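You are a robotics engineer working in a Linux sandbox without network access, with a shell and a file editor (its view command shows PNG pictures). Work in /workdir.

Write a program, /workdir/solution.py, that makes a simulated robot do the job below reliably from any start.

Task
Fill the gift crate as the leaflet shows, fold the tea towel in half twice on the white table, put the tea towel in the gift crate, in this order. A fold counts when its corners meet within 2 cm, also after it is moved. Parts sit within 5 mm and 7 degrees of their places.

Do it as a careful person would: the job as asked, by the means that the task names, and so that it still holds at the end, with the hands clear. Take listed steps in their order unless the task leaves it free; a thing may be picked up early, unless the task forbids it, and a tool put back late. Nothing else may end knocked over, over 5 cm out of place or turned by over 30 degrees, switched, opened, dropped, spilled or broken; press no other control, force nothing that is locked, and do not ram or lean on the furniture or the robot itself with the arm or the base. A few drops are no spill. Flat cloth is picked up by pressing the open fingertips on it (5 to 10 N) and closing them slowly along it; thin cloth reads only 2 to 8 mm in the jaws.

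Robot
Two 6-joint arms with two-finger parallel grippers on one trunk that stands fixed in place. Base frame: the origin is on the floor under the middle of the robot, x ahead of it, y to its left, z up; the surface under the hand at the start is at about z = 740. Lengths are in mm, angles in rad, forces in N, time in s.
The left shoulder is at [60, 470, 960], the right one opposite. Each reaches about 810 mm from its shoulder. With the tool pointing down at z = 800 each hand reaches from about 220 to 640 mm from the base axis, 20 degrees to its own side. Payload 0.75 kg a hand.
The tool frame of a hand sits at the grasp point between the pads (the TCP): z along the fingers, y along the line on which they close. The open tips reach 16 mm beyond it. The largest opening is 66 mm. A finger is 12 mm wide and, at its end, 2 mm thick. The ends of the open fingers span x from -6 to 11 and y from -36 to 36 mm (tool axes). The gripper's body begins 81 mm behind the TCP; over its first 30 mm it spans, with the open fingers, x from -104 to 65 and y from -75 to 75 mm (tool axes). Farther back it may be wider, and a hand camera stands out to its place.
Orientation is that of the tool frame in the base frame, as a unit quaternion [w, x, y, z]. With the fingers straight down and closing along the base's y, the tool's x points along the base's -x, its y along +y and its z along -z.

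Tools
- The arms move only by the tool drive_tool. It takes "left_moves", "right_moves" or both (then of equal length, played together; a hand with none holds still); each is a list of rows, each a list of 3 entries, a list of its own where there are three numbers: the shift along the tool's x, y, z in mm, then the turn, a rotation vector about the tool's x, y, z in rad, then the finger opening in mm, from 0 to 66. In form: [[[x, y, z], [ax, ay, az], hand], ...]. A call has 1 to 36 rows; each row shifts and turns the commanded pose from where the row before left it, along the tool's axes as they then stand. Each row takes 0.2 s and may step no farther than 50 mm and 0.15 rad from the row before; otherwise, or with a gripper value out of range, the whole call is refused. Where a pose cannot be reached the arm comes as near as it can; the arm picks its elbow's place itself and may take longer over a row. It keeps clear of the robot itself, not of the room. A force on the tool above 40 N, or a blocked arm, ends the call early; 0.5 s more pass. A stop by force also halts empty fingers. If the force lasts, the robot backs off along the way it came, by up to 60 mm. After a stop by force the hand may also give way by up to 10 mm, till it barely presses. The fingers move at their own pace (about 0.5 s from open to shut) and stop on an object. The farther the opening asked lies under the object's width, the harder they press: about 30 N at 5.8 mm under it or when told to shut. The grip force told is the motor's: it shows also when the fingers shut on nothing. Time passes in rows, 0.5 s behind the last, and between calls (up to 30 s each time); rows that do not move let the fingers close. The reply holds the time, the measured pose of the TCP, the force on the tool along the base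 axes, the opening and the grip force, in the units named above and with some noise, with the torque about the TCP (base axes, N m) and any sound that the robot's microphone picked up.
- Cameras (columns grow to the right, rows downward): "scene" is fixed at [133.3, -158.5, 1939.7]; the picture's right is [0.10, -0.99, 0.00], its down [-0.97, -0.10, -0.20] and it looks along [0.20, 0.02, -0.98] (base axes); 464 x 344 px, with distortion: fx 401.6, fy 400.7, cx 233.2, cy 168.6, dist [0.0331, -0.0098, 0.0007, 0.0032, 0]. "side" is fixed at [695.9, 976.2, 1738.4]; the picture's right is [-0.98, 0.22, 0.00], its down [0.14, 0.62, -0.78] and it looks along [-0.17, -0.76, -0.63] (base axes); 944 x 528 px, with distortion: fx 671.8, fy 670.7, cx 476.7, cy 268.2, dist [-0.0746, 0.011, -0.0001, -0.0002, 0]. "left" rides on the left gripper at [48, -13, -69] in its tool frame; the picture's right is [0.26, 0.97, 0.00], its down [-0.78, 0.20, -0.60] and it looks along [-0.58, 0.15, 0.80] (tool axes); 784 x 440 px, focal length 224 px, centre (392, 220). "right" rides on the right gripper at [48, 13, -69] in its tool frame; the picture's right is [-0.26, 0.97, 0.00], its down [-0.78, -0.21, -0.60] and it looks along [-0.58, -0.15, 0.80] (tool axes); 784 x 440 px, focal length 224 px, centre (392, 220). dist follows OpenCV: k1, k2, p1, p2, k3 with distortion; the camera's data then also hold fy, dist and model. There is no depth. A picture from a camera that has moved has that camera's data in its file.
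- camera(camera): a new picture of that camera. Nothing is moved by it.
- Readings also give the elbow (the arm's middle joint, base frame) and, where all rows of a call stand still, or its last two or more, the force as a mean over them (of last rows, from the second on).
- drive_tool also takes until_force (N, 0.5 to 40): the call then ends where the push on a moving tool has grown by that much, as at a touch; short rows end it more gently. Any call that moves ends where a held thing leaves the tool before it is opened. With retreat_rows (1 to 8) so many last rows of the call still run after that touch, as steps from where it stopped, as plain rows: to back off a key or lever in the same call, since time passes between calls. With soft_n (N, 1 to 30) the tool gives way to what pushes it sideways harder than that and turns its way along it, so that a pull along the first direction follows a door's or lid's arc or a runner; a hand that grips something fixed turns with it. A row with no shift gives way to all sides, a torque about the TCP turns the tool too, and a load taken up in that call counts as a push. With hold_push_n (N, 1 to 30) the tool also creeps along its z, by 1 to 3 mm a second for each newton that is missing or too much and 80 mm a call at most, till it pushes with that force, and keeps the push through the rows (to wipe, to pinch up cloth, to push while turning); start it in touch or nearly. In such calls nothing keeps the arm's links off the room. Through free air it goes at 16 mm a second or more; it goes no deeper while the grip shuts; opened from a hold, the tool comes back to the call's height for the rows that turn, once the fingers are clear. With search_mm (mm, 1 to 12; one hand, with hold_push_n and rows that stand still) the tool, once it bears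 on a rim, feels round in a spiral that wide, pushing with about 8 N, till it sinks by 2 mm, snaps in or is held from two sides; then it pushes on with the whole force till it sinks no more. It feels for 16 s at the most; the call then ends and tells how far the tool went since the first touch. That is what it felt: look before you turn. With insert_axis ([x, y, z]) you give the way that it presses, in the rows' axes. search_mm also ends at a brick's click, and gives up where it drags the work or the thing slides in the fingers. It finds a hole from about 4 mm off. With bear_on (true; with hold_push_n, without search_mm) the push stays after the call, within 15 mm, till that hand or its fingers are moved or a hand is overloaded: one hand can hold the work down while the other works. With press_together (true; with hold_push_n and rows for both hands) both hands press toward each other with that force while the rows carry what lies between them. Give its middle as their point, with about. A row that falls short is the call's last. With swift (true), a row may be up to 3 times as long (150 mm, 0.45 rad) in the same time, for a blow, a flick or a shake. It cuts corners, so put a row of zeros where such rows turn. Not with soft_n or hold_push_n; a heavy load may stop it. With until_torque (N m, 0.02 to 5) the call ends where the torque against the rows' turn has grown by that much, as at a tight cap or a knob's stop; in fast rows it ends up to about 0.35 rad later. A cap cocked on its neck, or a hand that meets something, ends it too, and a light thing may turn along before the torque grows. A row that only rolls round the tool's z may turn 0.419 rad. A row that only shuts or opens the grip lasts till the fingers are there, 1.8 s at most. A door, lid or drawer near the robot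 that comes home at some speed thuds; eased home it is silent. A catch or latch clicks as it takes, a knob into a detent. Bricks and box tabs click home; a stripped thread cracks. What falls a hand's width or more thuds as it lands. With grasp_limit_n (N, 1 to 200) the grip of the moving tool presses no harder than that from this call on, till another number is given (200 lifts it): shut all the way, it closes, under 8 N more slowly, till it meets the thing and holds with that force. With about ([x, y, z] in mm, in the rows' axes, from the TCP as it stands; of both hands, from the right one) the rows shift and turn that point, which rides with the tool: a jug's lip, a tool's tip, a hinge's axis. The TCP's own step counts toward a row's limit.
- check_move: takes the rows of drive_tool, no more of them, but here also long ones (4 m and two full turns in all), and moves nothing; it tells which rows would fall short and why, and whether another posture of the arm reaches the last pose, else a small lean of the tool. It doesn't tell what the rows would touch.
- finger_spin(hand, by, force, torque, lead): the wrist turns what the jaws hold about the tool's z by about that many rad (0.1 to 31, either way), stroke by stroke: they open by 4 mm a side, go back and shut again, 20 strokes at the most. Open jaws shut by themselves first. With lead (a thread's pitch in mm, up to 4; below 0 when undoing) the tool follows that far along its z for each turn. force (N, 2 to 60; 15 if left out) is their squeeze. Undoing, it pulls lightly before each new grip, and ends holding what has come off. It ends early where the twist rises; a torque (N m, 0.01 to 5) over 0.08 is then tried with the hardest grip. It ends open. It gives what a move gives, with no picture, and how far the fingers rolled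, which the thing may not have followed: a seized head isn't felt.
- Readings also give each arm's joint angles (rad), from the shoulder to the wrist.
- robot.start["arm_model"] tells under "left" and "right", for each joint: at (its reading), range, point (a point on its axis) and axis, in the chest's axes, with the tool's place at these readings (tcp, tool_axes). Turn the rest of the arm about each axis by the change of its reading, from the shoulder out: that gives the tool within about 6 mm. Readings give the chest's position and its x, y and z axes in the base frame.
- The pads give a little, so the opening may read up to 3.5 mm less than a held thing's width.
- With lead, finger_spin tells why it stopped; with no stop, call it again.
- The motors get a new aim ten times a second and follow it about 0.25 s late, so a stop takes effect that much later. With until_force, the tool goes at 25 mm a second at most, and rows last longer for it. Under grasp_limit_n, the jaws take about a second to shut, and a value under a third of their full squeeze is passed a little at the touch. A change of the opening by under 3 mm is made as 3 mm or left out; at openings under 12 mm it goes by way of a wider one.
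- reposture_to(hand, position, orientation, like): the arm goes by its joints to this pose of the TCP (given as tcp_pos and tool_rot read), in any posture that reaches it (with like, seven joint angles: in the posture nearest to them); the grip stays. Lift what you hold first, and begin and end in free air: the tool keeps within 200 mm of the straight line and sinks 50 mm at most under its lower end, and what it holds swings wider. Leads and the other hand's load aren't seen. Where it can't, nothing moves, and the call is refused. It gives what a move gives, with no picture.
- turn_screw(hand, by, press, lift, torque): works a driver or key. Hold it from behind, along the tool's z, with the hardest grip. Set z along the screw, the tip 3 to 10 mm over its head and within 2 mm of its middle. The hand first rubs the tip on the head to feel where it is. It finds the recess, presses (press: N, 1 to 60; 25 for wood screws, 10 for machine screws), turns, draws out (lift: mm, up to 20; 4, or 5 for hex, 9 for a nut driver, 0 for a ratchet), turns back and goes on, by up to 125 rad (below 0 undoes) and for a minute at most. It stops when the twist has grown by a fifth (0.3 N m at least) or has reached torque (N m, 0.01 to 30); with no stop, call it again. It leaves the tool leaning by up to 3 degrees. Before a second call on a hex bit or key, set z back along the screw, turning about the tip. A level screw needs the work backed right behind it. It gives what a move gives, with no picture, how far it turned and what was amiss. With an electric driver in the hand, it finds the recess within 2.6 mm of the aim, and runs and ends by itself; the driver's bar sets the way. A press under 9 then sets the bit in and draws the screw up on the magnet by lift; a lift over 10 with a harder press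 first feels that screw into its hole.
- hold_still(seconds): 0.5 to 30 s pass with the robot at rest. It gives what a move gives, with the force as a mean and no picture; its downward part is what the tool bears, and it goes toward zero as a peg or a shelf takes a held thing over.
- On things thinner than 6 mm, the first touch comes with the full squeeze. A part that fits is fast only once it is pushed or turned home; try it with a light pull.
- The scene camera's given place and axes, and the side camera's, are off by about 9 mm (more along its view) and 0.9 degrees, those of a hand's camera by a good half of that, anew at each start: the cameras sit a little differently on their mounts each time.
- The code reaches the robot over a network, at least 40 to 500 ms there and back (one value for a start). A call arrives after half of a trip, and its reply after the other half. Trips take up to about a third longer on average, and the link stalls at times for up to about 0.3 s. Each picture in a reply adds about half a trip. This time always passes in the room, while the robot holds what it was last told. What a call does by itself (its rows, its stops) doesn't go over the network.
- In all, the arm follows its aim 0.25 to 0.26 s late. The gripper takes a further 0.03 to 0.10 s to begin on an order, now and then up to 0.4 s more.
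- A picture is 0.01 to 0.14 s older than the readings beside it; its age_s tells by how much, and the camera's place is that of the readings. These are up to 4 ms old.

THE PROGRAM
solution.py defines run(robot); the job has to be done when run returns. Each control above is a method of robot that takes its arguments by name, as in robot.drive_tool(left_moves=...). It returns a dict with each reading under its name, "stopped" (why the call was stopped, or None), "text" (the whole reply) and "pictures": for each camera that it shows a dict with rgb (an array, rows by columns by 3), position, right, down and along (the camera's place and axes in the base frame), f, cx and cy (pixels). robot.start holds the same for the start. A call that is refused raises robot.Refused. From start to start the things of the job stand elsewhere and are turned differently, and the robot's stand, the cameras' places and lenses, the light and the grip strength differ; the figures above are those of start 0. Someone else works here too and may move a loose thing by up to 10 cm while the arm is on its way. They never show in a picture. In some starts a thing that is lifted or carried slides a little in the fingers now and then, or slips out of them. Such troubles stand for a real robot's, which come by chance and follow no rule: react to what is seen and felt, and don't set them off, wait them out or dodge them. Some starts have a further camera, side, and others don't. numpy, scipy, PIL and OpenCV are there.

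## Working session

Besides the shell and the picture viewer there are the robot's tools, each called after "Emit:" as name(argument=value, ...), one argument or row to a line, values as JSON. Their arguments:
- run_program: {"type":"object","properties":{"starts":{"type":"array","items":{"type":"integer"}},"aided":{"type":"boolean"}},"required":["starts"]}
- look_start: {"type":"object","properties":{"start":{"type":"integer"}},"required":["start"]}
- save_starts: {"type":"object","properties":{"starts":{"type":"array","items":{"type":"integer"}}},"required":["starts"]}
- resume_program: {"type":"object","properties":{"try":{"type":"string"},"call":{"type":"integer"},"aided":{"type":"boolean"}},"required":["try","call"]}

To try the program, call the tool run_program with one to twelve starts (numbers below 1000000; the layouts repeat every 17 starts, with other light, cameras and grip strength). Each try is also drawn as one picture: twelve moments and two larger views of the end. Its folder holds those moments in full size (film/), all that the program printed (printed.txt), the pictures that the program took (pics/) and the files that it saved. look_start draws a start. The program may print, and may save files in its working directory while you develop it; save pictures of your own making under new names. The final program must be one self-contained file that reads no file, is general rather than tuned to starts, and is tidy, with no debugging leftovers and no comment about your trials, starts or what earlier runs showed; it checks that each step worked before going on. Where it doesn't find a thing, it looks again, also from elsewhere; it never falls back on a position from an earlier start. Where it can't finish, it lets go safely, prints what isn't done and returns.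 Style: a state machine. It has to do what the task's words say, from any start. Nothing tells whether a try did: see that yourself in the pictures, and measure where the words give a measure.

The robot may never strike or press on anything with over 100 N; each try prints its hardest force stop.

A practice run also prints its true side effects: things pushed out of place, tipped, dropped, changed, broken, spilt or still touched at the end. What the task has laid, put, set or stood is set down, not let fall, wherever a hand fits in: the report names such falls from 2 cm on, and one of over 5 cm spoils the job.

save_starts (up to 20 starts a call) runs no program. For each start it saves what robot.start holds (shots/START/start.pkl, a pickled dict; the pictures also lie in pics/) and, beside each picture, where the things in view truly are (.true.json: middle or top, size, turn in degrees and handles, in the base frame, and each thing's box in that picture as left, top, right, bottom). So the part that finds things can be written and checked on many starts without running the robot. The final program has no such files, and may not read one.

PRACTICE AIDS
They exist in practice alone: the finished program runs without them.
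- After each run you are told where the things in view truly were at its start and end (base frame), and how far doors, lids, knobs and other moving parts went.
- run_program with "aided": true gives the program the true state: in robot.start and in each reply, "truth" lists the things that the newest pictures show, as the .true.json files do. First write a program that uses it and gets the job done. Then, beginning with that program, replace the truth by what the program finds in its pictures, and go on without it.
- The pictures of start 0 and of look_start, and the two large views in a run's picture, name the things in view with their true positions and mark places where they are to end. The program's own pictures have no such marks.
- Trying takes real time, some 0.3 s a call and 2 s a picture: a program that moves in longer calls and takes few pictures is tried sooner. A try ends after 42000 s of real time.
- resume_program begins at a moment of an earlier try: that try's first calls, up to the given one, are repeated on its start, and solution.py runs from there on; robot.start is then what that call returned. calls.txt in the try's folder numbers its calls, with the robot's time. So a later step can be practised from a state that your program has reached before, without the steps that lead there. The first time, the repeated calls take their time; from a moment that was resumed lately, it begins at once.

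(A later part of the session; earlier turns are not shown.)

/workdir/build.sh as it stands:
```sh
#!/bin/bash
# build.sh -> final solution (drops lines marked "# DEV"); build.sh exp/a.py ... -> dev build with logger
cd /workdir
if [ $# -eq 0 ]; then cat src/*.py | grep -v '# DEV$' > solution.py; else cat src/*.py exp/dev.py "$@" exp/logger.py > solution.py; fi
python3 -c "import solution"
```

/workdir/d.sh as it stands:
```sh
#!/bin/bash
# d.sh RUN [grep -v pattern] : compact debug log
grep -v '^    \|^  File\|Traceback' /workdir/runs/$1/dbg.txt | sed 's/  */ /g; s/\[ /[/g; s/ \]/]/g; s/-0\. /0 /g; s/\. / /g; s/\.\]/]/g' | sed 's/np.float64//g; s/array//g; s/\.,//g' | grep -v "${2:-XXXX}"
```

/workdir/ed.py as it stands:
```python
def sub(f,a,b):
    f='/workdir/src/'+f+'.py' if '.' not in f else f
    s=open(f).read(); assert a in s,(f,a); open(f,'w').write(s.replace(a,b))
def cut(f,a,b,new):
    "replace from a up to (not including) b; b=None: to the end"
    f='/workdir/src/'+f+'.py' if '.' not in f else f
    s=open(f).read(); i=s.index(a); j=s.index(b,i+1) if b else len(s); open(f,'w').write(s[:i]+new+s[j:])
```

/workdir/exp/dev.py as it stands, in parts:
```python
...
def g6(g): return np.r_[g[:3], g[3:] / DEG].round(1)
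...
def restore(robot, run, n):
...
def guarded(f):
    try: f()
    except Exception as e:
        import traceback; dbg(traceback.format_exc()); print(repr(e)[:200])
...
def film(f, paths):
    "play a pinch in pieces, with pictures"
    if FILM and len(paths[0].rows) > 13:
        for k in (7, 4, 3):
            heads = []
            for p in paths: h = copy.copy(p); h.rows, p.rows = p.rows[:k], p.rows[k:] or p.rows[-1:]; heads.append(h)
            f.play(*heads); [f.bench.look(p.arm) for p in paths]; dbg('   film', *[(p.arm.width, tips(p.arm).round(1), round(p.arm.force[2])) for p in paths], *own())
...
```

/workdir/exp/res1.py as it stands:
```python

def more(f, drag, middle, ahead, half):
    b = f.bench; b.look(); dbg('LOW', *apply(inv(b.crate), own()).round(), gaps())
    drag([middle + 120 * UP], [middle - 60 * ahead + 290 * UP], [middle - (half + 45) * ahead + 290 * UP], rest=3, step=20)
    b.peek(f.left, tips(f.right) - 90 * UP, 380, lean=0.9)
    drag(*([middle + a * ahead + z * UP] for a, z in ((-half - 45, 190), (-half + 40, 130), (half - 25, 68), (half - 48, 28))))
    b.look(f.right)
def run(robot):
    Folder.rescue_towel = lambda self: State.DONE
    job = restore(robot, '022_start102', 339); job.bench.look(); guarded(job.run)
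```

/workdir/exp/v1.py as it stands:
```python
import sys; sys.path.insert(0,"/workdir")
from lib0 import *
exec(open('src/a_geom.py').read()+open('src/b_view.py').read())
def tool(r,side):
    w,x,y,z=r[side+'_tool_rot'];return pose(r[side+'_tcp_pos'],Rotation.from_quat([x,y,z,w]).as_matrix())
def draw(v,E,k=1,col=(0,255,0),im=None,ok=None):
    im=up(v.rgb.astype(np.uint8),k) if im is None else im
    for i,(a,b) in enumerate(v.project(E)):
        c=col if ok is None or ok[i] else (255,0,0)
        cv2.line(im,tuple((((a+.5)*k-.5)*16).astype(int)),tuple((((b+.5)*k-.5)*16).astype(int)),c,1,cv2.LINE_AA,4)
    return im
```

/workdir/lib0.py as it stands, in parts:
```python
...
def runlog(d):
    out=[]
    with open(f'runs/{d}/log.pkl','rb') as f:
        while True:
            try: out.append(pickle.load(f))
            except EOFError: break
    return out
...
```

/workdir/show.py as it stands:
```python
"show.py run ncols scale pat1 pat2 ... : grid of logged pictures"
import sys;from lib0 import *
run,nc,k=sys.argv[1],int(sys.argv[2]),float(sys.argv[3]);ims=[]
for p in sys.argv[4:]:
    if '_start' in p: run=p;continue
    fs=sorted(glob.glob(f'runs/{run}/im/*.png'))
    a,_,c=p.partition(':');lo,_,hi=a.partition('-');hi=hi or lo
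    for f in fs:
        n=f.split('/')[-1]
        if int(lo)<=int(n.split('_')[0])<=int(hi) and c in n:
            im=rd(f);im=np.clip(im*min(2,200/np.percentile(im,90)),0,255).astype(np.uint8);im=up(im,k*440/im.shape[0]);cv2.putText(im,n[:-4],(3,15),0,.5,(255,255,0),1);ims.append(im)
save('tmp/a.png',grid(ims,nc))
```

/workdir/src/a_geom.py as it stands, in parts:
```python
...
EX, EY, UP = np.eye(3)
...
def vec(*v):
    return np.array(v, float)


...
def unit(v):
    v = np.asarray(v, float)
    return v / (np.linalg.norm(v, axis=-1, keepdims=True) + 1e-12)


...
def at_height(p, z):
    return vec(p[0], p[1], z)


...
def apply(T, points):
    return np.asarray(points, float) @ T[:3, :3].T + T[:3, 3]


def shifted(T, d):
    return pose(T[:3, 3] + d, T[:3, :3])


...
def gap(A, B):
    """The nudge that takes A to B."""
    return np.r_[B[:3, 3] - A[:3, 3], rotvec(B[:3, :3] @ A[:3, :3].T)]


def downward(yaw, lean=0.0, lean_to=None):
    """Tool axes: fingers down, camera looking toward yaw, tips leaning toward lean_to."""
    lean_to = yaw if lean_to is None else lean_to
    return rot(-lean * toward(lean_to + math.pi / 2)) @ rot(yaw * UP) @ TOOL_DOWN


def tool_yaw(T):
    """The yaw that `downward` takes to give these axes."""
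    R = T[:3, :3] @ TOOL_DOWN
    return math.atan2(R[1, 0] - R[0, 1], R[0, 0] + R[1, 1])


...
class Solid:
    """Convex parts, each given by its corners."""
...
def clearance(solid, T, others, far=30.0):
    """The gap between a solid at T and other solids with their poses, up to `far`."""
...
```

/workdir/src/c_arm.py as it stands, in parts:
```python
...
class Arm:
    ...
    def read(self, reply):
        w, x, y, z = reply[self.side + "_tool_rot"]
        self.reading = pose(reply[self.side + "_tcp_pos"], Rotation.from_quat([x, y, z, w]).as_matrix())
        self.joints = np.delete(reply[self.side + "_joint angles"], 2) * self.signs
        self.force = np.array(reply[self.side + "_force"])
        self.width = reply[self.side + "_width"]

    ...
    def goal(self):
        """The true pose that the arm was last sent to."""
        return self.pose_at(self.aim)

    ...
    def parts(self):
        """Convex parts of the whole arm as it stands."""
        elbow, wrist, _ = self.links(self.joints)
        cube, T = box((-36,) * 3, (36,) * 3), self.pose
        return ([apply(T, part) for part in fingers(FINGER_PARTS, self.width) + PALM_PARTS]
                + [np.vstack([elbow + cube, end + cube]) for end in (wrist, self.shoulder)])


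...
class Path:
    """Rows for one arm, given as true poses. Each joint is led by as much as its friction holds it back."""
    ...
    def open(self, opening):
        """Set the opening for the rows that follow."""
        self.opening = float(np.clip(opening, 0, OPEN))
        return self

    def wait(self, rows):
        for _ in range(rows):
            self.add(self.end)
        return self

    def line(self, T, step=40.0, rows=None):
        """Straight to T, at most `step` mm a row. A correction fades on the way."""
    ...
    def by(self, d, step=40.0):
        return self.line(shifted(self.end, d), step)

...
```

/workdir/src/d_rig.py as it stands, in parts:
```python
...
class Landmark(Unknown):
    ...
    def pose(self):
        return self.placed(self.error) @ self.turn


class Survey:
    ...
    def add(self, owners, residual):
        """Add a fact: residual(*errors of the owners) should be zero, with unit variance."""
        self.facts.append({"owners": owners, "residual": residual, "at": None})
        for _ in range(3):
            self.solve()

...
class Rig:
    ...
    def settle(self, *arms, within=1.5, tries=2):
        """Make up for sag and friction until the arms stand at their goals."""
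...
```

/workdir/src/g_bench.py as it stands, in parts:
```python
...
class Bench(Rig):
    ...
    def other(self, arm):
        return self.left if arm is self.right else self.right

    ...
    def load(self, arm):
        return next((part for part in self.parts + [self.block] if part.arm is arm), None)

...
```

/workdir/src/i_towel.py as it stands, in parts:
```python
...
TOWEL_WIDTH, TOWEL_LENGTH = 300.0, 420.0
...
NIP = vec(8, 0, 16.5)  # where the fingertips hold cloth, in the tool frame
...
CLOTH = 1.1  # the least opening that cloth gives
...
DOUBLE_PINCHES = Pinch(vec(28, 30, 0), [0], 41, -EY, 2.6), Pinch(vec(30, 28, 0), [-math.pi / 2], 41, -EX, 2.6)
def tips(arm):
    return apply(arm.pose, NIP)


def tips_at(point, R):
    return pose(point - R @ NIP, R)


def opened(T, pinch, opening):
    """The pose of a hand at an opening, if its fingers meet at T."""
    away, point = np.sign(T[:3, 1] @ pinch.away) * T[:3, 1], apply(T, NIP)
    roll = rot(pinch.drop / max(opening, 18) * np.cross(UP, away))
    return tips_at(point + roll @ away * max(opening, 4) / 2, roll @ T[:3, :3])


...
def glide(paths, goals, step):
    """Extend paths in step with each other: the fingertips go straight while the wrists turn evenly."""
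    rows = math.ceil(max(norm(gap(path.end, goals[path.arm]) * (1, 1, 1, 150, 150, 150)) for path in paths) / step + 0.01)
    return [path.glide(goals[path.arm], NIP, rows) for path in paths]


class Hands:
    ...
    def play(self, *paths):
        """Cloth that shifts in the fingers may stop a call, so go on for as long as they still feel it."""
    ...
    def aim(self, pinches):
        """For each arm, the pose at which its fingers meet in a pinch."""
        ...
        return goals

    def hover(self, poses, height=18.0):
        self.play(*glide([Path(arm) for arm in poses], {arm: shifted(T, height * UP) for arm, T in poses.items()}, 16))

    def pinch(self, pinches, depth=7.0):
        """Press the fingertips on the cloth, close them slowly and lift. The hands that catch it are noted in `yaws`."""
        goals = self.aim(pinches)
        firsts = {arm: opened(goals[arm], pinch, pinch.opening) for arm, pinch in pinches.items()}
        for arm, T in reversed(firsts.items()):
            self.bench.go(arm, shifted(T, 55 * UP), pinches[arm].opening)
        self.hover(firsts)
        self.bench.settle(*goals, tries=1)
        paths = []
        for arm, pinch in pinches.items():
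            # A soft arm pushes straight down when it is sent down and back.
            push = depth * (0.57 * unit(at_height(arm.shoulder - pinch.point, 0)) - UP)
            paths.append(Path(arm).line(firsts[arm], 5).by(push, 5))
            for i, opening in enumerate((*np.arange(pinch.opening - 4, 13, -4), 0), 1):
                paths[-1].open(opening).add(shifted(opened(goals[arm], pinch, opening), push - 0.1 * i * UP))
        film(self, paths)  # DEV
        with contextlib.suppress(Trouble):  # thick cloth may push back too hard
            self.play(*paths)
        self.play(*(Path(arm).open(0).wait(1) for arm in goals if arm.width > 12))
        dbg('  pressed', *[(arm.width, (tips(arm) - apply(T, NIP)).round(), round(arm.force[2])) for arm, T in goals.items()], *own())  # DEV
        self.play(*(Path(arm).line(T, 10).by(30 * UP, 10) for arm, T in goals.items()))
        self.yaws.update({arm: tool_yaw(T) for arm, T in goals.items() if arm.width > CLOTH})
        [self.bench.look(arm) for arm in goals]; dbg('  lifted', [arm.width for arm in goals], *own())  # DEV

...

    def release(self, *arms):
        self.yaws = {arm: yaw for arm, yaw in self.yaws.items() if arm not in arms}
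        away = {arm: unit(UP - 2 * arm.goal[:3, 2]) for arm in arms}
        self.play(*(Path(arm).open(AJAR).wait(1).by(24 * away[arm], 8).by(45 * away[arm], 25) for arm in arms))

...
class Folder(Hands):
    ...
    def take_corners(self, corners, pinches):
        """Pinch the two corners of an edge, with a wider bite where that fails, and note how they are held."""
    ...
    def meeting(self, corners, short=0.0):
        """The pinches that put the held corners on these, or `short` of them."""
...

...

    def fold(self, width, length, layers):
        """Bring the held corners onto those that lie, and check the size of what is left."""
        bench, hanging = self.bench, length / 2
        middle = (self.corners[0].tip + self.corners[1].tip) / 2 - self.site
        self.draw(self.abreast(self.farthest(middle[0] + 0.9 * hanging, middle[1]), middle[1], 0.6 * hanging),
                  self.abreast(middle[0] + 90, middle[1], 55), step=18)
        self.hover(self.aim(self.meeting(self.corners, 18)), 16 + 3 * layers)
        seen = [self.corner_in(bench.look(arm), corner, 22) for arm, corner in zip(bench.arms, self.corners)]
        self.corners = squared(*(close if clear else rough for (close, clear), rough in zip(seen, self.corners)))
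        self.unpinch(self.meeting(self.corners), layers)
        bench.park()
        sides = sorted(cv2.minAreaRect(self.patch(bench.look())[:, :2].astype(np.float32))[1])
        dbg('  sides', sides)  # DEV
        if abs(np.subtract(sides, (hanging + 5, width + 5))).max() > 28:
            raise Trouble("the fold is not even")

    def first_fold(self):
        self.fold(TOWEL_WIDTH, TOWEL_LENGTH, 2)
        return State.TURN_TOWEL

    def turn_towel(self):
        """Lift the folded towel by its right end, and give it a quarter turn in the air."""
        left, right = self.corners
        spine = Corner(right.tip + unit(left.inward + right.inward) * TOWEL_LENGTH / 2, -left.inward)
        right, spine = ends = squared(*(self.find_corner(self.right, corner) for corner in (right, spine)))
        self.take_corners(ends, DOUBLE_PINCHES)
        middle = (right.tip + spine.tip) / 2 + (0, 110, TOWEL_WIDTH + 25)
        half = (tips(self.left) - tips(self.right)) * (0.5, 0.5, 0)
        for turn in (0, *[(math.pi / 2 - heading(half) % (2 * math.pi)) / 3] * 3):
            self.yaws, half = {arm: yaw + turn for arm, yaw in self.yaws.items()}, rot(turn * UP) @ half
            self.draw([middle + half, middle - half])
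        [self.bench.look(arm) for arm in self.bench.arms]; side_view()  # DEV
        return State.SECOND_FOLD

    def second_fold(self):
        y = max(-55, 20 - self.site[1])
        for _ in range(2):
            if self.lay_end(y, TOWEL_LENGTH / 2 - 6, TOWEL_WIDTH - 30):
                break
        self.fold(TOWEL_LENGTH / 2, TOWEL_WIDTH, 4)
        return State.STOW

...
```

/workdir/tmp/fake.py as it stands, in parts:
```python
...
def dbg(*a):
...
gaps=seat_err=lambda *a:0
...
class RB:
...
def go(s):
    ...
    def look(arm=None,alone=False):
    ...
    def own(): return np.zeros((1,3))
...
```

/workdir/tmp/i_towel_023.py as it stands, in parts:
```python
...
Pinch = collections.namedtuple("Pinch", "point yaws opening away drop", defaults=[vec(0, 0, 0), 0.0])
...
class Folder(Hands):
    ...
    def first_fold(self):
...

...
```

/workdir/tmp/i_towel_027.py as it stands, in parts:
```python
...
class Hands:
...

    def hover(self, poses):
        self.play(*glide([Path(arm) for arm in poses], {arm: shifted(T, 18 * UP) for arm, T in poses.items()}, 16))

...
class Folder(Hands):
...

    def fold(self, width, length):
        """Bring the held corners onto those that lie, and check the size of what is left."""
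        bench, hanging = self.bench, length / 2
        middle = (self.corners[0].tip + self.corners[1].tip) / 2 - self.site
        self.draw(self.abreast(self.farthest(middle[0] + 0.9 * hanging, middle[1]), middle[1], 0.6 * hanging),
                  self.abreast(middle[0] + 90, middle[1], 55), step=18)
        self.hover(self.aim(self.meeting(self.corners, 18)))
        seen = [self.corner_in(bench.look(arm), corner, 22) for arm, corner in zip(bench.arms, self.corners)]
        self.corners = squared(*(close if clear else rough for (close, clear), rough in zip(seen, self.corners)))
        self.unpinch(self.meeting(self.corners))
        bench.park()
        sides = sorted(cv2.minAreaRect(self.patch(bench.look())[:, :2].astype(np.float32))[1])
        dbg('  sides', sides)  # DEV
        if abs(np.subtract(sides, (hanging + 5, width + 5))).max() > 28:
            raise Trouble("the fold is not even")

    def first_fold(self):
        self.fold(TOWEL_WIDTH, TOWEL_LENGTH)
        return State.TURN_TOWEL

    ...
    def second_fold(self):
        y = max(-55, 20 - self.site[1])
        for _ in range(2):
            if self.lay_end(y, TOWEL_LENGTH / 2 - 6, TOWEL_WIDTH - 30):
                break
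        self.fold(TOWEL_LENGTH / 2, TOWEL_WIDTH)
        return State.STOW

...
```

```bash
cd /workdir && sed -n 1,96p src/g_bench.py && cat > tmp/r16.py <<'E'
exec(open('exp/v2.py').read())
st=load(0)[0];L=Arm('left',st);R=Arm('right',st)
names=['f1','f2','f3','f4','rail','hous','cam','wrist','fore','upper']
for n,name,kw,r,t in runlog('028_start102'):
    if n in (21,):
        print(len(kw['left_moves']),r['text'][:300]);L.read(r);R.read(r);print(L.reading[:3,3],R.reading[:3,3],L.joints,R.joints)
        A=[Solid(p) for p in L.parts()];B=[Solid(p) for p in R.parts()]
        print(sorted((round(clearance(a,pose(),[(b,pose())],200)),names[i],names[j]) for i,a in enumerate(A) for j,b in enumerate(B))[:5])
        print([np.round(m[0]) for m in kw['left_moves'][-8:]])
E
python3 tmp/r16.py
```

```text
# --------------------------------------------------------------------------
# The bench: what stands where, and moving and looking among it
# --------------------------------------------------------------------------

WORK_AREA, CELL = ((190, -680), (810, 520)), 3.0
FLOOR = floor_plan(*WORK_AREA, CELL, TABLE)


def near(T, reach):
    return T[:2, 3] - reach, T[:2, 3] + reach


def at_floor(grid, points):
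    """The values under points of a grid that is laid out like FLOOR."""
    return sample(grid, (np.asarray(points) - FLOOR[0, 0])[:, 1::-1] / CELL)


def standing(T, z=TABLE):
    return level(at_height(T[:3, 3], z), heading(T[:3, 0]))


def table_edges(view):
    """Where the white table ends toward the robot, and on the left."""
    light = np.nan_to_num(view.read(view.shades.min(-1), FLOOR), nan=-3)
    x, y = FLOOR[:, 0, 0], FLOOR[0, :, 1]
    along_x = np.percentile(light[:, abs(y) < 330], 70, axis=1)
    along_y = np.percentile(light[abs(x - 460) < 150], 70, axis=0)
    rise, fall = (ndimage.gaussian_filter1d(np.exp(profile), 2, order=1) for profile in (along_x, along_y))
    return x[(rise * (x < 340)).argmax()], y[(fall * (y > 250)).argmin()]


class Bench(Rig):
    def __init__(self, robot):
        super().__init__(robot)
        self.parts = leaflet_parts()
        self.block = Part("block", BLOCK, (0, 0), 0, TWOFOLD,
                          [Grip((0, 0, 13), 0, lean, 44, abs(lean - 20) / 30) for lean in (0, 15, 30)])
        self.marks = {}  # model: landmark, for the things that stand still
        self.fixtures = {}  # model: pose, for the holder and the leaflet
        self.heap = None  # the room that the crumpled towel takes up
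        self.edges = None  # the table's near x and its left y

    @property
    def crate(self):
        return self.marks[CRATE].pose

    def other(self, arm):
        return self.left if arm is self.right else self.right

    def nearest(self, point):
        return self.left if point[1] > 0 else self.right

    def ground(self, point):
        """The height of what a thing at this point rests on."""
        return TABLE + Crate.FLOOR * (abs(apply(inv(self.crate), point)[:2]).max() < Crate.INNER)

    def forget(self, part):
        """The part, with its stand, no longer serves as a landmark."""
        self.marks = {model: mark for model, mark in self.marks.items() if part.model not in model.members}

    def load(self, arm):
        return next((part for part in self.parts + [self.block] if part.arm is arm), None)

    def things(self, without=None):
        """The rigid things on the table, each with its pose."""
        found = list(self.fixtures.items())
        found += [(part.model, part.pose) for part in self.parts + [self.block]
                  if part.pose is not None and part is not without and not part.packed]
        if CRATE in self.marks:
            found += [(CRATE, self.crate)] + [(part.model, self.crate @ part.home) for part in self.parts if part.packed]
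        return found

    def obstacles(self, without=None):
        return [(ROOM, pose())] + self.things(without)

    def surroundings(self, arm):
        """All that an arm has to pass: the obstacles, the towel, and the other hand with its load."""
        other = self.other(arm)
        found, load = self.obstacles() + [(hand(round(other.width)), other.pose)], self.load(other)
        found += [] if self.heap is None else [(self.heap, pose())]
        return found + ([] if load is None else [(load.model, other.pose @ load.in_hand)])

    def free_space(self, things):
        """For each point of FLOOR, how far it is from these things and from the table's edges."""
        free = ((FLOOR[..., 0] > self.edges[0]) & (FLOOR[..., 1] < self.edges[1])).astype(np.uint8)
        for solid, T in things:
            cells = (apply(T, solid.points) - FLOOR[0, 0])[:, 1::-1] / CELL
            cv2.fillConvexPoly(free, cv2.convexHull(cells.round().astype(np.int32)), 0)
        return ndimage.distance_transform_edt(free) * CELL

    def way(self, arm, T, opening=None):
        return route(arm, T, arm.opening if opening is None else opening, self.load(arm), self.surroundings(arm))

    def go(self, arm, T, opening=None):
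18 time_s: 653.7
left_tcp_pos: [274.5, -64.5, 903.0]
left_tool_rot: [0.167, 0.103, 0.98, 0.035]
left_force: [-2.2, 7.9, -0.3]
left_moment: [0.1, 0.12, 0.02]
left_width: 41.2
left_grasp_force: 0.0
left_joint angles: [1.304, 0.834, 0.0, 0.824, -0.342, 1.435, 1.133]
left_elbow: [129.2, 217.2, 1117.0]
left
[274.5 -64.5 903. ] [443.7 -95.  817.7] [-1.3   0.83  0.82  0.34  1.44 -1.13] [ 0.81  0.73  1.27 -0.1   1.04  0.71]
[(-5, 'hous', 'fore'), (27, 'hous', 'wrist'), (38, 'rail', 'fore'), (40, 'wrist', 'fore'), (41, 'f1', 'fore')]
[array([ 33., -72., -15.]), array([ 44., -69., -17.]), array([ 54., -64., -20.]), array([ 24., -24.,  -9.]), array([ -2., -10.,  19.]), array([  4., -22.,  46.]), array([  6., -17.,  45.]), array([ 3., -5., 18.])]
```

```bash
cd /workdir && python3 - <<'E'
from ed import *
T='i_towel'
cut(T,"    def pinch(self, pinches, depth","    def release(",'''    def pressing(self, steps, depth):
        """Come close to the cloth. Gives paths that press the fingertips on it and go through (pose, opening) steps."""
        self.hover({arm: stops[0][0] for arm, stops in steps.items()})
        self.bench.settle(*steps, tries=1)
        paths = []
        for arm, ((first, _), *later) in steps.items():
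            # A soft arm pushes straight down when it is sent down and back.
            push = depth * (0.57 * unit(at_height(arm.shoulder - first[:3, 3], 0)) - UP)
            paths.append(Path(arm).line(first, 5).by(push, 5))
            for i, (T, opening) in enumerate(later, 1):
                paths[-1].open(opening).add(shifted(T, push - 0.1 * i * UP))
        film(self, paths)  # DEV
        return paths

    def pinch(self, pinches, depth=7.0):
        """Pinch the cloth up. The hands that catch it are noted in `yaws`."""
        goals = self.aim(pinches)
        steps = {arm: [(opened(goals[arm], pinch, opening), opening) for opening in (*np.arange(pinch.opening, 13, -4), 0)]
                 for arm, pinch in pinches.items()}
        for arm, ((T, opening), *_) in reversed(steps.items()):
            self.bench.go(arm, shifted(T, 55 * UP), opening)
        paths = self.pressing(steps, depth)
        with contextlib.suppress(Trouble):  # thick cloth may push back too hard
            self.play(*paths)
        self.play(*(Path(arm).open(0).wait(1) for arm in goals if arm.width > 12))
        dbg('  pressed', *[(arm.width, (tips(arm) - apply(T, NIP)).round(), round(arm.force[2])) for arm, T in goals.items()], *own())  # DEV
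        self.play(*(Path(arm).line(T, 10).by(30 * UP, 10) for arm, T in goals.items()))
        self.yaws.update({arm: tool_yaw(T) for arm, T in goals.items() if arm.width > CLOTH})
        [self.bench.look(arm) for arm in goals]; dbg('  lifted', [arm.width for arm in goals], *own())  # DEV

    def unpinch(self, pinches):
        """Set the cloth down and open the fingers: the inner one holds it, the outer one brushes the pinch flat."""
        goals = {arm: shifted(T, (1 + pinches[arm].drop / 2) * UP) for arm, T in self.aim(pinches).items()}
        paths = self.pressing({arm: [(opened(goals[arm], pinch._replace(drop=-1 - pinch.drop), opening), opening)
                                     for opening in (0, *np.arange(14, pinch.opening + 4, 5))]
                               for arm, pinch in pinches.items()}, 3.0)
        self.yaws = {}
        self.play(*paths)
        [self.bench.look(arm) for arm in goals]; dbg('  opened', *[g6(gap(arm.goal, arm.pose)) for arm in goals], *own(), gaps())  # DEV
        self.play(*(Path(arm).by(24 * UP, 8).by(-50 * arm.goal[:3, 2], 25) for arm in goals))
        [self.bench.look(arm) for arm in goals]; dbg('FOLDED', *own(), gaps())  # DEV

''')
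sub(T,"""    def hover(self, poses, height=18.0):
        self.play(*glide([Path(arm) for arm in poses], {arm: shifted(T, height * UP)""","""    def hover(self, poses):
        self.play(*glide([Path(arm) for arm in poses], {arm: shifted(T, 20 * UP)""")
sub(T,"def fold(self, width, length, layers):","def fold(self, width, length):")
sub(T,"self.hover(self.aim(self.meeting(self.corners, 18)), 16 + 3 * layers)","self.hover(self.aim(self.meeting(self.corners, 18)))")
sub(T,"self.unpinch(self.meeting(self.corners), layers)","self.unpinch(self.meeting(self.corners))")
sub(T,"self.fold(TOWEL_WIDTH, TOWEL_LENGTH, 2)","self.fold(TOWEL_WIDTH, TOWEL_LENGTH)")
sub(T,"self.fold(TOWEL_LENGTH / 2, TOWEL_WIDTH, 4)","self.fold(TOWEL_LENGTH / 2, TOWEL_WIDTH)")
sub(T,"""        self.take_corners(ends, DOUBLE_PINCHES)
""","""        self.bench.go(self.left, tips_at(right.tip + (30, 190, 110), downward(0, 0.2)))
        self.take_corners(ends, DOUBLE_PINCHES)
""")
sub('g_bench',"""and the other hand with its load.""","""and the other arm with its load.""")
sub('g_bench',"""        found += [] if self.heap is None""","""        found += [(Solid(other.parts()[-2]), pose())]
        found += [] if self.heap is None""")
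E
sed -n '/^def opened/,/^def at_corner/p' src/i_towel.py; python3 tmp/fake.py -t 0 | cut -c1-200; ./build.sh exp/res1.py
```

```text
def opened(T, pinch, opening):
    """The pose of a hand at an opening, if its fingers meet at T."""
    away, point = np.sign(T[:3, 1] @ pinch.away) * T[:3, 1], apply(T, NIP)
    roll = rot(pinch.drop / max(opening, 18) * np.cross(UP, away))
    return tips_at(point + roll @ away * max(opening, 4) / 2, roll @ T[:3, :3])


def at_corner(corner, pinch):
   site [260. 100. 740.] 0.0 0.0
   block to [622. 268. 740.]
   block to [405. 265. 740.]
The crate is filled, and the folded towel lies in it.
0 DONE sim 258 cpu 13
```

Emit:
resume_program(
  try="022_start102",
  call=339,
  aided=true,
)

```text
start 102: the program ran to its end; ended at 726 s after 70 calls; force stops 0; side effects: none; picture: runs/030_start102/film.png
truly, at the start (base frame, mm): gift crate middle [435.0, -477.0, 760.0], turned 89.0 degrees; crate divider middle [405.0, 265.0, 767.0], turned -156.0 degrees; rhubarb sauce jar middle [480.0, -222.0, 768.0], turned 139.0 degrees; chia jam jar middle [489.0, -75.0, 768.0], turned 174.0 degrees; maple syrup jar middle [676.0, -356.0, 768.0], turned -68.0 degrees; chutney jar middle [568.0, -186.0, 768.0], turned 53.0 degrees; jam spoon middle [516.0, 164.0, 804.0], turned -68.0 degrees; syrup dipper middle [537.0, 112.0, 800.0], turned -68.0 degrees; tea towel middle [377.0, 31.0, 761.0], its own corners [[489.0, 39.0, 741.0], [388.0, 41.0, 741.0], [265.0, -34.0, 741.0], [336.0, 56.0, 791.0]], 18% lying open; white table top [530.0, -100.0, 740.0], turned 90.0 degrees; gift crate top [465.0, -477.0, 746.0], turned -91.0 degrees; slotted block middle [405.0, 265.0, 749.0], turned -66.0 degrees
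truly, at the end (base frame, mm): gift crate middle [434.0, -483.0, 760.0], turned 90.0 degrees; crate divider middle [366.0, -484.0, 767.0], turned 90.0 degrees; rhubarb sauce jar middle [334.0, -550.0, 774.0], turned 112.0 degrees; chia jam jar middle [333.0, -496.0, 774.0], turned -5.0 degrees; maple syrup jar middle [335.0, -441.0, 774.0], turned 143.0 degrees; chutney jar middle [335.0, -385.0, 774.0], turned -21.0 degrees; jam spoon middle [347.0, -590.0, 798.0], turned 90.0 degrees; syrup dipper middle [318.0, -590.0, 795.0], turned -138.0 degrees; tea towel middle [377.0, -47.0, 747.0], its own corners [[365.0, 40.0, 743.0], [261.0, -81.0, 741.0], [353.0, 126.0, 744.0], [284.0, 18.0, 742.0]], 30% lying open; white table top [530.0, -100.0, 740.0], turned 90.0 degrees; gift crate top [464.0, -483.0, 746.0], turned -90.0 degrees
truly, parts that move: light switch rocker turns from -7 (shut) to 7 (open) degrees: 7 at the start, 7 to 7 on the way, 7 at the end
began 05:32:30
The crate is filled, and the folded towel lies in it.
ended 05:41:03 real 513 cpu 9 sim 724.0
```

```bash
cd /workdir; R=$(ls runs | tail -1); echo $R; ./d.sh $R ' off '
```

```text
030_start102
[1 624s] == FIRST_FOLD
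[2 628s] drew [2.0, 1.4] [357 158 800] [357 -64 804] | [252 -100 741] [272 192 746] [345 175 781] [344 -80 783]
[2 628s] aim ('left', ([331 164 742]), -93, 7) ('right', ([311 -82 743]), 87, 14)
[4 630s] corner left True [272 190] -45 0 true [0 2 6]
[5 630s] corner right True [254 -101] 41 4 true [-2 1 1]
[5 630s] aim ('left', ([312 163 742]), -93, 7) ('right', ([292 -82 743]), 87, 14)
[10 636s] opened [5.6 -2.4 4 -0.6 -0.8 0.1] [4.9 2 3.2 0.9 -0.2 -0.3] [251 -100 741] [275 193 744] [272 188 743] [252 -93 744] [7, 5, 293, 281, 288, 286]
[13 638s] FOLDED [250 -100 741] [275 193 744] [271 188 743] [253 -102 744] [4, 6, 294, 290, 288, 295]
[15 642s] sides [211.36595153808594, 304.5997314453125]
[15 642s] == TURN_TOWEL
[17 645s] corner right True [252 -105] 40 6 true [1 3 4]
[19 648s] corner right True [461 -119] 131 2 true [-208 17 4]
[20 651s] aim ('left', ([282 -77 744]), -15, 21) ('right', ([435 -87 744]), -4, 7)
[21 653s] route left [62, 179, 301, 403, 200, 223]
[25 660s] pressed (2.2, ([0 -4 0]), 3) (2.8, ([1 -5 -0]), 9) [267 -78 742] [278 189 744] [272 180 742] [268 -79 741]
[28 662s] lifted [2.2, 2.8] [258 -102 749] [278 189 744] [272 180 742] [268 -74 771]
[29 667s] drew [2.2, 2.4] [282 3 1068] [430 -7 1072] | [419 -61 917] [444 -15 741] [282 2 796] [266 6 1066]
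[30 668s] drew [2.2, 2.2] [294 39 1071] [418 -42 1071] | [329 -76 934] [432 -63 741] [279 38 798] [280 48 1069]
[31 670s] drew [2.0, 2.2] [322 65 1070] [393 -69 1071] | [306 -59 933] [385 -90 741] [309 76 797] [313 79 1069]
[32 672s] drew [2.2, 2.2] [356 74 1069] [357 -77 1069] | [286 -14 935] [341 -89 741] [351 95 798] [354 89 1069]
[35 672s] == SECOND_FOLD
[36 675s] drew [2.2, 2.2] [257 95 1061] [257 -53 1062] | [176 10 933] [230 -74 741] [224 118 791] [255 111 1061]
[37 678s] drew [2.2, 2.2] [179 95 1055] [179 -55 1055] | [105 -16 918] [191 -57 719] [177 118 782] [178 112 1054]
[38 680s] drew [2.2, 2.2] [180 94 971] [180 -54 971] | [121 0 834] [225 -47 651] [172 113 699] [179 111 970]
[39 684s] drew [2.2, 2.2] [475 95 854] [475 -53 856] | [438 93 762] [198 -52 725] [282 138 745] [473 110 856]
[40 684s] laid 216.0 107.6 51.34
[41 686s] drew [2.2, 2.2] [475 96 898] [474 -53 898] | [445 93 802] [220 -54 741] [311 136 745] [472 111 900]
[42 686s] laid 216.0 152.6 25.0
[43 688s] drew [2.2, 2.2] [474 95 924] [475 -54 923] | [455 91 824] [249 -54 741] [343 135 745] [472 110 926]
[44 688s] laid 216.0 177.6 -2.0
[44 688s] corner None True [346 132] -53 6 true [-3 3 5]
[44 688s] corner None True [309 -151] 71 10 true [-60 97 1]
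[45 692s] drew [2.2, 2.2] [257 95 1063] [257 -56 1061] | [189 -45 920] [215 -40 741] [237 122 793] [255 111 1062]
[46 695s] drew [2.2, 2.2] [179 95 1055] [180 -55 1057] | [123 -32 912] [189 -42 720] [175 119 784] [178 112 1054]
[47 696s] drew [2.2, 2.2] [180 94 970] [182 -53 972] | [131 -20 834] [180 -18 640] [162 112 700] [179 111 970]
[48 702s] drew [2.2, 2.2] [476 95 855] [475 -52 856] | [438 96 766] [198 -45 726] [279 138 745] [473 110 856]
[49 702s] laid 216.0 107.6 52.0
[50 704s] drew [2.2, 2.2] [476 96 899] [474 -52 900] | [447 96 806] [223 -45 741] [312 136 745] [473 111 900]
[51 704s] laid 216.0 152.6 22.0
[52 705s] drew [2.2, 2.2] [474 95 920] [475 -54 920] | [456 94 824] [248 -45 741] [340 135 745] [472 110 922]
[53 705s] laid 216.0 174.6 -2.0
[53 705s] corner None True [341 129] -49 8 true [-1 6 5]
[53 705s] corner None True [303 -143] 67 14 true [-55 98 1]
[54 709s] drew [2.2, 2.2] [415 65 802] [415 -78 802] | [435 60 743] [248 -45 741] [344 136 744] [414 81 803]
[54 709s] aim ('left', ([385 95 744]), -109, 7) ('right', ([355 -122 744]), -98, 7)
[56 711s] corner left False [344 117] -51 1 true [0 19 4]
[57 711s] aim ('left', ([367 98 744]), -109, 7) ('right', ([337 -120 744]), -98, 7)
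[62 718s] opened [18.7 15.9 0.7 0.8 -0.5 1] [14 -13.8 2.7 -1.1 -0.4 -1.4] [370 44 742] [264 -79 741] [357 127 752] [287 23 742] [85, 226, 162, 125, 84, 104]
[65 720s] FOLDED [365 40 743] [261 -81 741] [353 126 744] [284 18 742] [83, 226, 159, 128, 86, 101]
[67 724s] sides [193.7872314453125, 279.2695617675781]
[67 724s] TROUBLE SECOND_FOLD the fold is not even
[70 724s] == RESCUE_TOWEL
```

```bash
cd /workdir; python3 show.py 030_start102 3 0.9 9-10 17 27-28 33-35; ./d.sh 030_start102 | grep -B1 pressed
```

```text
[23 656s] off [1.2 -3.4 9.8 -1.2 -0.4 -0.4] [4 4.4 8.1 0.8 -0.7 -0.1]
[25 660s] pressed (2.2, ([0 -4 0]), 3) (2.8, ([1 -5 -0]), 9) [267 -78 742] [278 189 744] [272 180 742] [268 -79 741]
```

View /workdir/tmp/a.png

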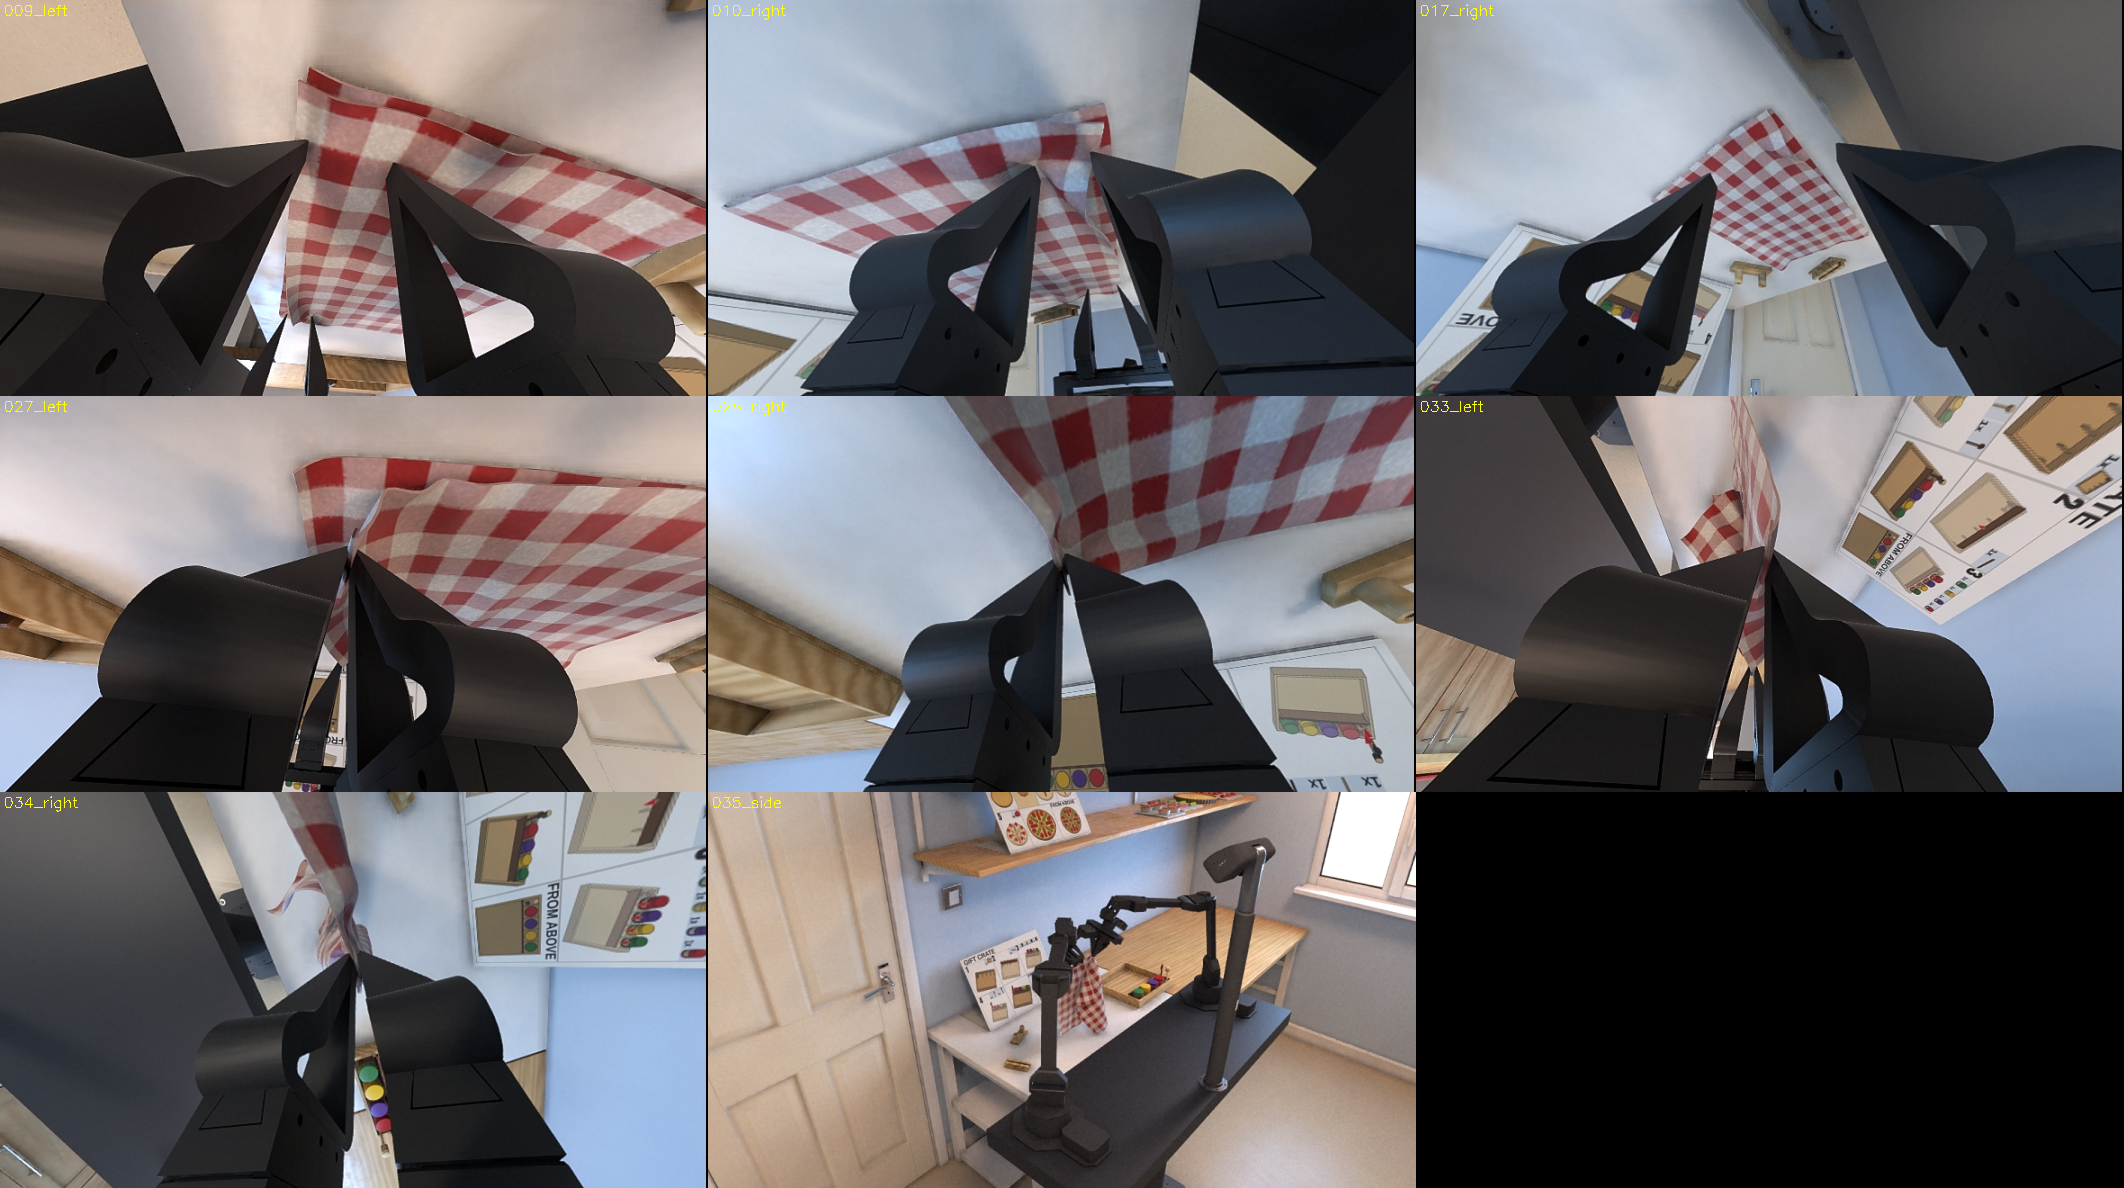

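```bash
cd /workdir && grep -n "DOUBLE_PINCHES =" tmp/i_towel_023.py; cat > exp/q2.py <<'E'

def trials(job):
    global FILM
    f, b = job.folder, job.bench
    f.first_fold(); FILM = 1
    for bite, opening, depth, drop in ((32, 43, 7, 2.6), (32, 43, 15, 2.0), (42, 53, 7, 2.6), (42, 53, 15, 2.0), (48, 36, 15, 0), (32, 43, 15, 2.0), (42, 53, 7, 2.6)):
        b.look(); C = own() + (3, -2, 0); dbg('TRIAL', bite, opening, depth, drop, 'top-low L', (C[2] - C[1])[:2], 'R', (C[3] - C[0])[:2])
        l = vec(max(C[1, 0], C[2, 0]), max(C[1, 1], C[2, 1]), 740); r = vec(max(C[0, 0], C[3, 0]), min(C[0, 1], C[3, 1]), 740)
        P = {f.left: Pinch(l + (28, -bite, 0), [0], opening, EY, drop), f.right: Pinch(r + (28, bite, 0), [0], opening, -EY, drop)}
        f.pinch(P, depth)
        b.run(*(Path(a).by(vec(0, -10 * a.outward, 50), 15).wait(3) for a in b.arms)); b.look(); dbg('HELD', own()[[1, 2, 0, 3], 2], f.left.width, f.right.width)
        FILM = 0; f.unpinch(P); FILM = 1
def run(robot):
    job = restore(robot, '022_start102', 339); job.bench.look(); guarded(lambda: trials(job))
E
python3 - <<'E'
s=open('/workdir/exp/dev.py').read()
s=s.replace("for k in (7, 4, 3):","for k in (len(paths[0].rows) - 5, 4):").replace("len(paths[0].rows) > 13","len(paths[0].rows) > 9")
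open('/workdir/exp/dev.py','w').write(s)
E
./build.sh exp/q2.py
```

```text
19:DOUBLE_PINCHES = Pinch(vec(36, 36, 0), [0], 48, -EY, 2.6), Pinch(vec(24, 28, 0), [0], 40, -EY, 2.6)
```

Emit:
resume_program(
  try="022_start102",
  call=339,
  aided=true,
)

```text
start 102: the program ran to its end; ended at 654 s after 21 calls; force stops 1, the hardest at 48 N; side effects: tea towel is still touched; picture: runs/031_start102/film.png
truly, at the start (base frame, mm): gift crate middle [435.0, -477.0, 760.0], turned 89.0 degrees; crate divider middle [405.0, 265.0, 767.0], turned -156.0 degrees; rhubarb sauce jar middle [480.0, -222.0, 768.0], turned 139.0 degrees; chia jam jar middle [489.0, -75.0, 768.0], turned 174.0 degrees; maple syrup jar middle [676.0, -356.0, 768.0], turned -68.0 degrees; chutney jar middle [568.0, -186.0, 768.0], turned 53.0 degrees; jam spoon middle [516.0, 164.0, 804.0], turned -68.0 degrees; syrup dipper middle [537.0, 112.0, 800.0], turned -68.0 degrees; tea towel middle [377.0, 31.0, 761.0], its own corners [[489.0, 39.0, 741.0], [388.0, 41.0, 741.0], [265.0, -34.0, 741.0], [336.0, 56.0, 791.0]], 18% lying open; white table top [530.0, -100.0, 740.0], turned 90.0 degrees; gift crate top [465.0, -477.0, 746.0], turned -91.0 degrees; slotted block middle [405.0, 265.0, 749.0], turned -66.0 degrees
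truly, at the end (base frame, mm): gift crate middle [434.0, -483.0, 760.0], turned 90.0 degrees; crate divider middle [366.0, -484.0, 767.0], turned 90.0 degrees; rhubarb sauce jar middle [334.0, -550.0, 774.0], turned 112.0 degrees; chia jam jar middle [333.0, -496.0, 774.0], turned -5.0 degrees; maple syrup jar middle [335.0, -441.0, 774.0], turned 143.0 degrees; chutney jar middle [335.0, -385.0, 774.0], turned -21.0 degrees; jam spoon middle [347.0, -590.0, 798.0], turned 90.0 degrees; syrup dipper middle [318.0, -590.0, 795.0], turned -138.0 degrees; tea towel middle [362.0, 38.0, 742.0], its own corners [[252.0, -100.0, 741.0], [274.0, 196.0, 745.0], [272.0, 188.0, 745.0], [260.0, -109.0, 745.0]], 51% lying open; white table top [530.0, -100.0, 740.0], turned 90.0 degrees; gift crate top [464.0, -483.0, 746.0], turned -90.0 degrees; slotted block middle [405.0, 265.0, 749.0], turned -65.0 degrees; spoon holder middle [527.0, 139.0, 760.0], turned -69.0 degrees
truly, parts that move: light switch rocker turns from -7 (shut) to 7 (open) degrees: 7 at the start, 7 to 7 on the way, 7 at the end
began 05:45:48
Trouble('stopped in row 10 (left hand): the force on the tool passed its limit at 48 N (the readings are from after the stop); the commanded pose is now the measured one')
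ended 05:47:32 real 104 cpu 2 sim 654.2
```

```bash
cd /workdir; R=$(ls runs | tail -1); echo $R; ./d.sh $R ' off \|aim\|film\|lifted\|opened\|route' | tail -32
```

```text
031_start102
[2 628s] drew [2.0, 1.4] [357 157 800] [357 -64 804] | [252 -100 741] [272 192 746] [344 174 781] [344 -80 783]
[4 630s] corner left True [272 190] -46 0 true [0 2 5]
[5 630s] corner right True [256 -102] 44 3 true [-4 2 1]
[13 639s] FOLDED [251 -100 741] [274 193 743] [272 187 743] [255 -102 744] [5, 6, 293, 289, 287, 295]
[15 642s] sides [211.93043518066406, 304.23193359375]
[16 642s] TRIAL 32 43 7 2.6 top-low L [-2 -6] R [4 -2]
[21 654s] STOP stopped in row 10 (left hand): the force on the tool passed its limit at 48 N (the readings are from after the stop); the commanded pose is now the measured one
<run_path>.Trouble: stopped in row 10 (left hand): the force on the tool passed its limit at 48 N (the readings are from after the stop); the commanded pose is now the measured one
```

```bash
cd /workdir && tail -28 runs/031_start102/dbg.txt | cut -c1-170 | grep -v '\^\^'; cat > tmp/r16.py <<'E'
exec(open('exp/v2.py').read())
st=load(0)[0];L=Arm('left',st);R=Arm('right',st)
names=['f1','f2','f3','f4','rail','hous','cam','wrist','fore','upper']
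for n,name,kw,r,t in runlog(sys.argv[1]):
    if str(n) in sys.argv[2:]:
        L.read(r);R.read(r);print(n,L.reading[:3,3],R.reading[:3,3],L.force,R.force,r['stopped'])
E
python3 tmp/r16.py 031_start102 18 19 20 21
```

```text
[13 639s] FOLDED [ 251. -100.  741.] [274. 193. 743.] [272. 187. 743.] [ 255. -102.  744.] [5, 6, 293, 289, 287, 295]
[15 642s]   sides [211.93043518066406, 304.23193359375]
[16 642s] TRIAL 32 43 7 2.6 top-low L [-2. -6.] R [ 4. -2.]
[16 642s]   aim ('left', array([305., 159., 744.]), 0, 7) ('right', array([286., -72., 744.]), 0, 7)
[19 650s]    off [ 2.4 -2.7  5.3 -1.  -0.5 -0.1] [ 2.3  5.4  7.4  0.9 -0.6  0.2]
[21 654s] STOP stopped in row 10 (left hand): the force on the tool passed its limit at 48 N (the readings are from after the stop); the commanded pose is now the measure
[21 654s] Traceback (most recent call last):
  File "solution.py", line 2622, in guarded
    try: f()
  File "solution.py", line 2665, in <lambda>
    job = restore(robot, '022_start102', 339); job.bench.look(); guarded(lambda: trials(job))
  File "solution.py", line 2661, in trials
    f.pinch(P, depth)
  File "solution.py", line 2067, in pinch
    paths = self.pressing(steps, depth)
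  File "solution.py", line 2057, in pressing
    film(self, paths)  # DEV
  File "solution.py", line 2648, in film
    f.play(*heads); [f.bench.look(p.arm) for p in paths]; dbg('   film', *[(p.arm.width, tips(p.arm).round(1), round(p.arm.force[2])) for p in paths], *own())
  File "solution.py", line 2019, in play
    raise Trouble(stopped)
<run_path>.Trouble: stopped in row 10 (left hand): the force on the tool passed its limit at 48 N (the readings are from after the stop); the commanded pose is now the me

18 [316.8 185.6 815.9] [295.9 -93.  818.3] [ 0.3 -1.7  2.2] [-1.5 -3.1  2. ] None
19 [316.7 185.8 780.3] [296.1 -92.5 782.7] [ 1.3 -0.1  2.3] [0.5 1.2 1.9] None
20 [314.3 189.9 774.6] [295.2 -99.  776.3] [-0.9  0.   0.9] [0.  0.4 1.2] None
21 [313.9 192.5 755.8] [ 294.7 -102.   755.2] [ 0.6 -3.8  2. ] [-0.4  0.3  2.4] stopped in row 10 (left hand): the force on the tool passed its limit at 48 N (the readings are from after the stop); the commanded pose is now the measured one
```

```bash
cd /workdir && python3 - <<'E'
from ed import *
T='i_towel'
sub(T,"""        film(self, paths)  # DEV
        return paths""","""        return paths""")
sub(T,"""back too hard
""","""back too hard
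            film(self, paths)  # DEV
""")
sub('exp/q2.py',"FILM = 0; f.unpinch(P); FILM = 1","guarded(lambda: f.unpinch(P))")
E
./build.sh exp/q2.py
```

```text
(no output)
```

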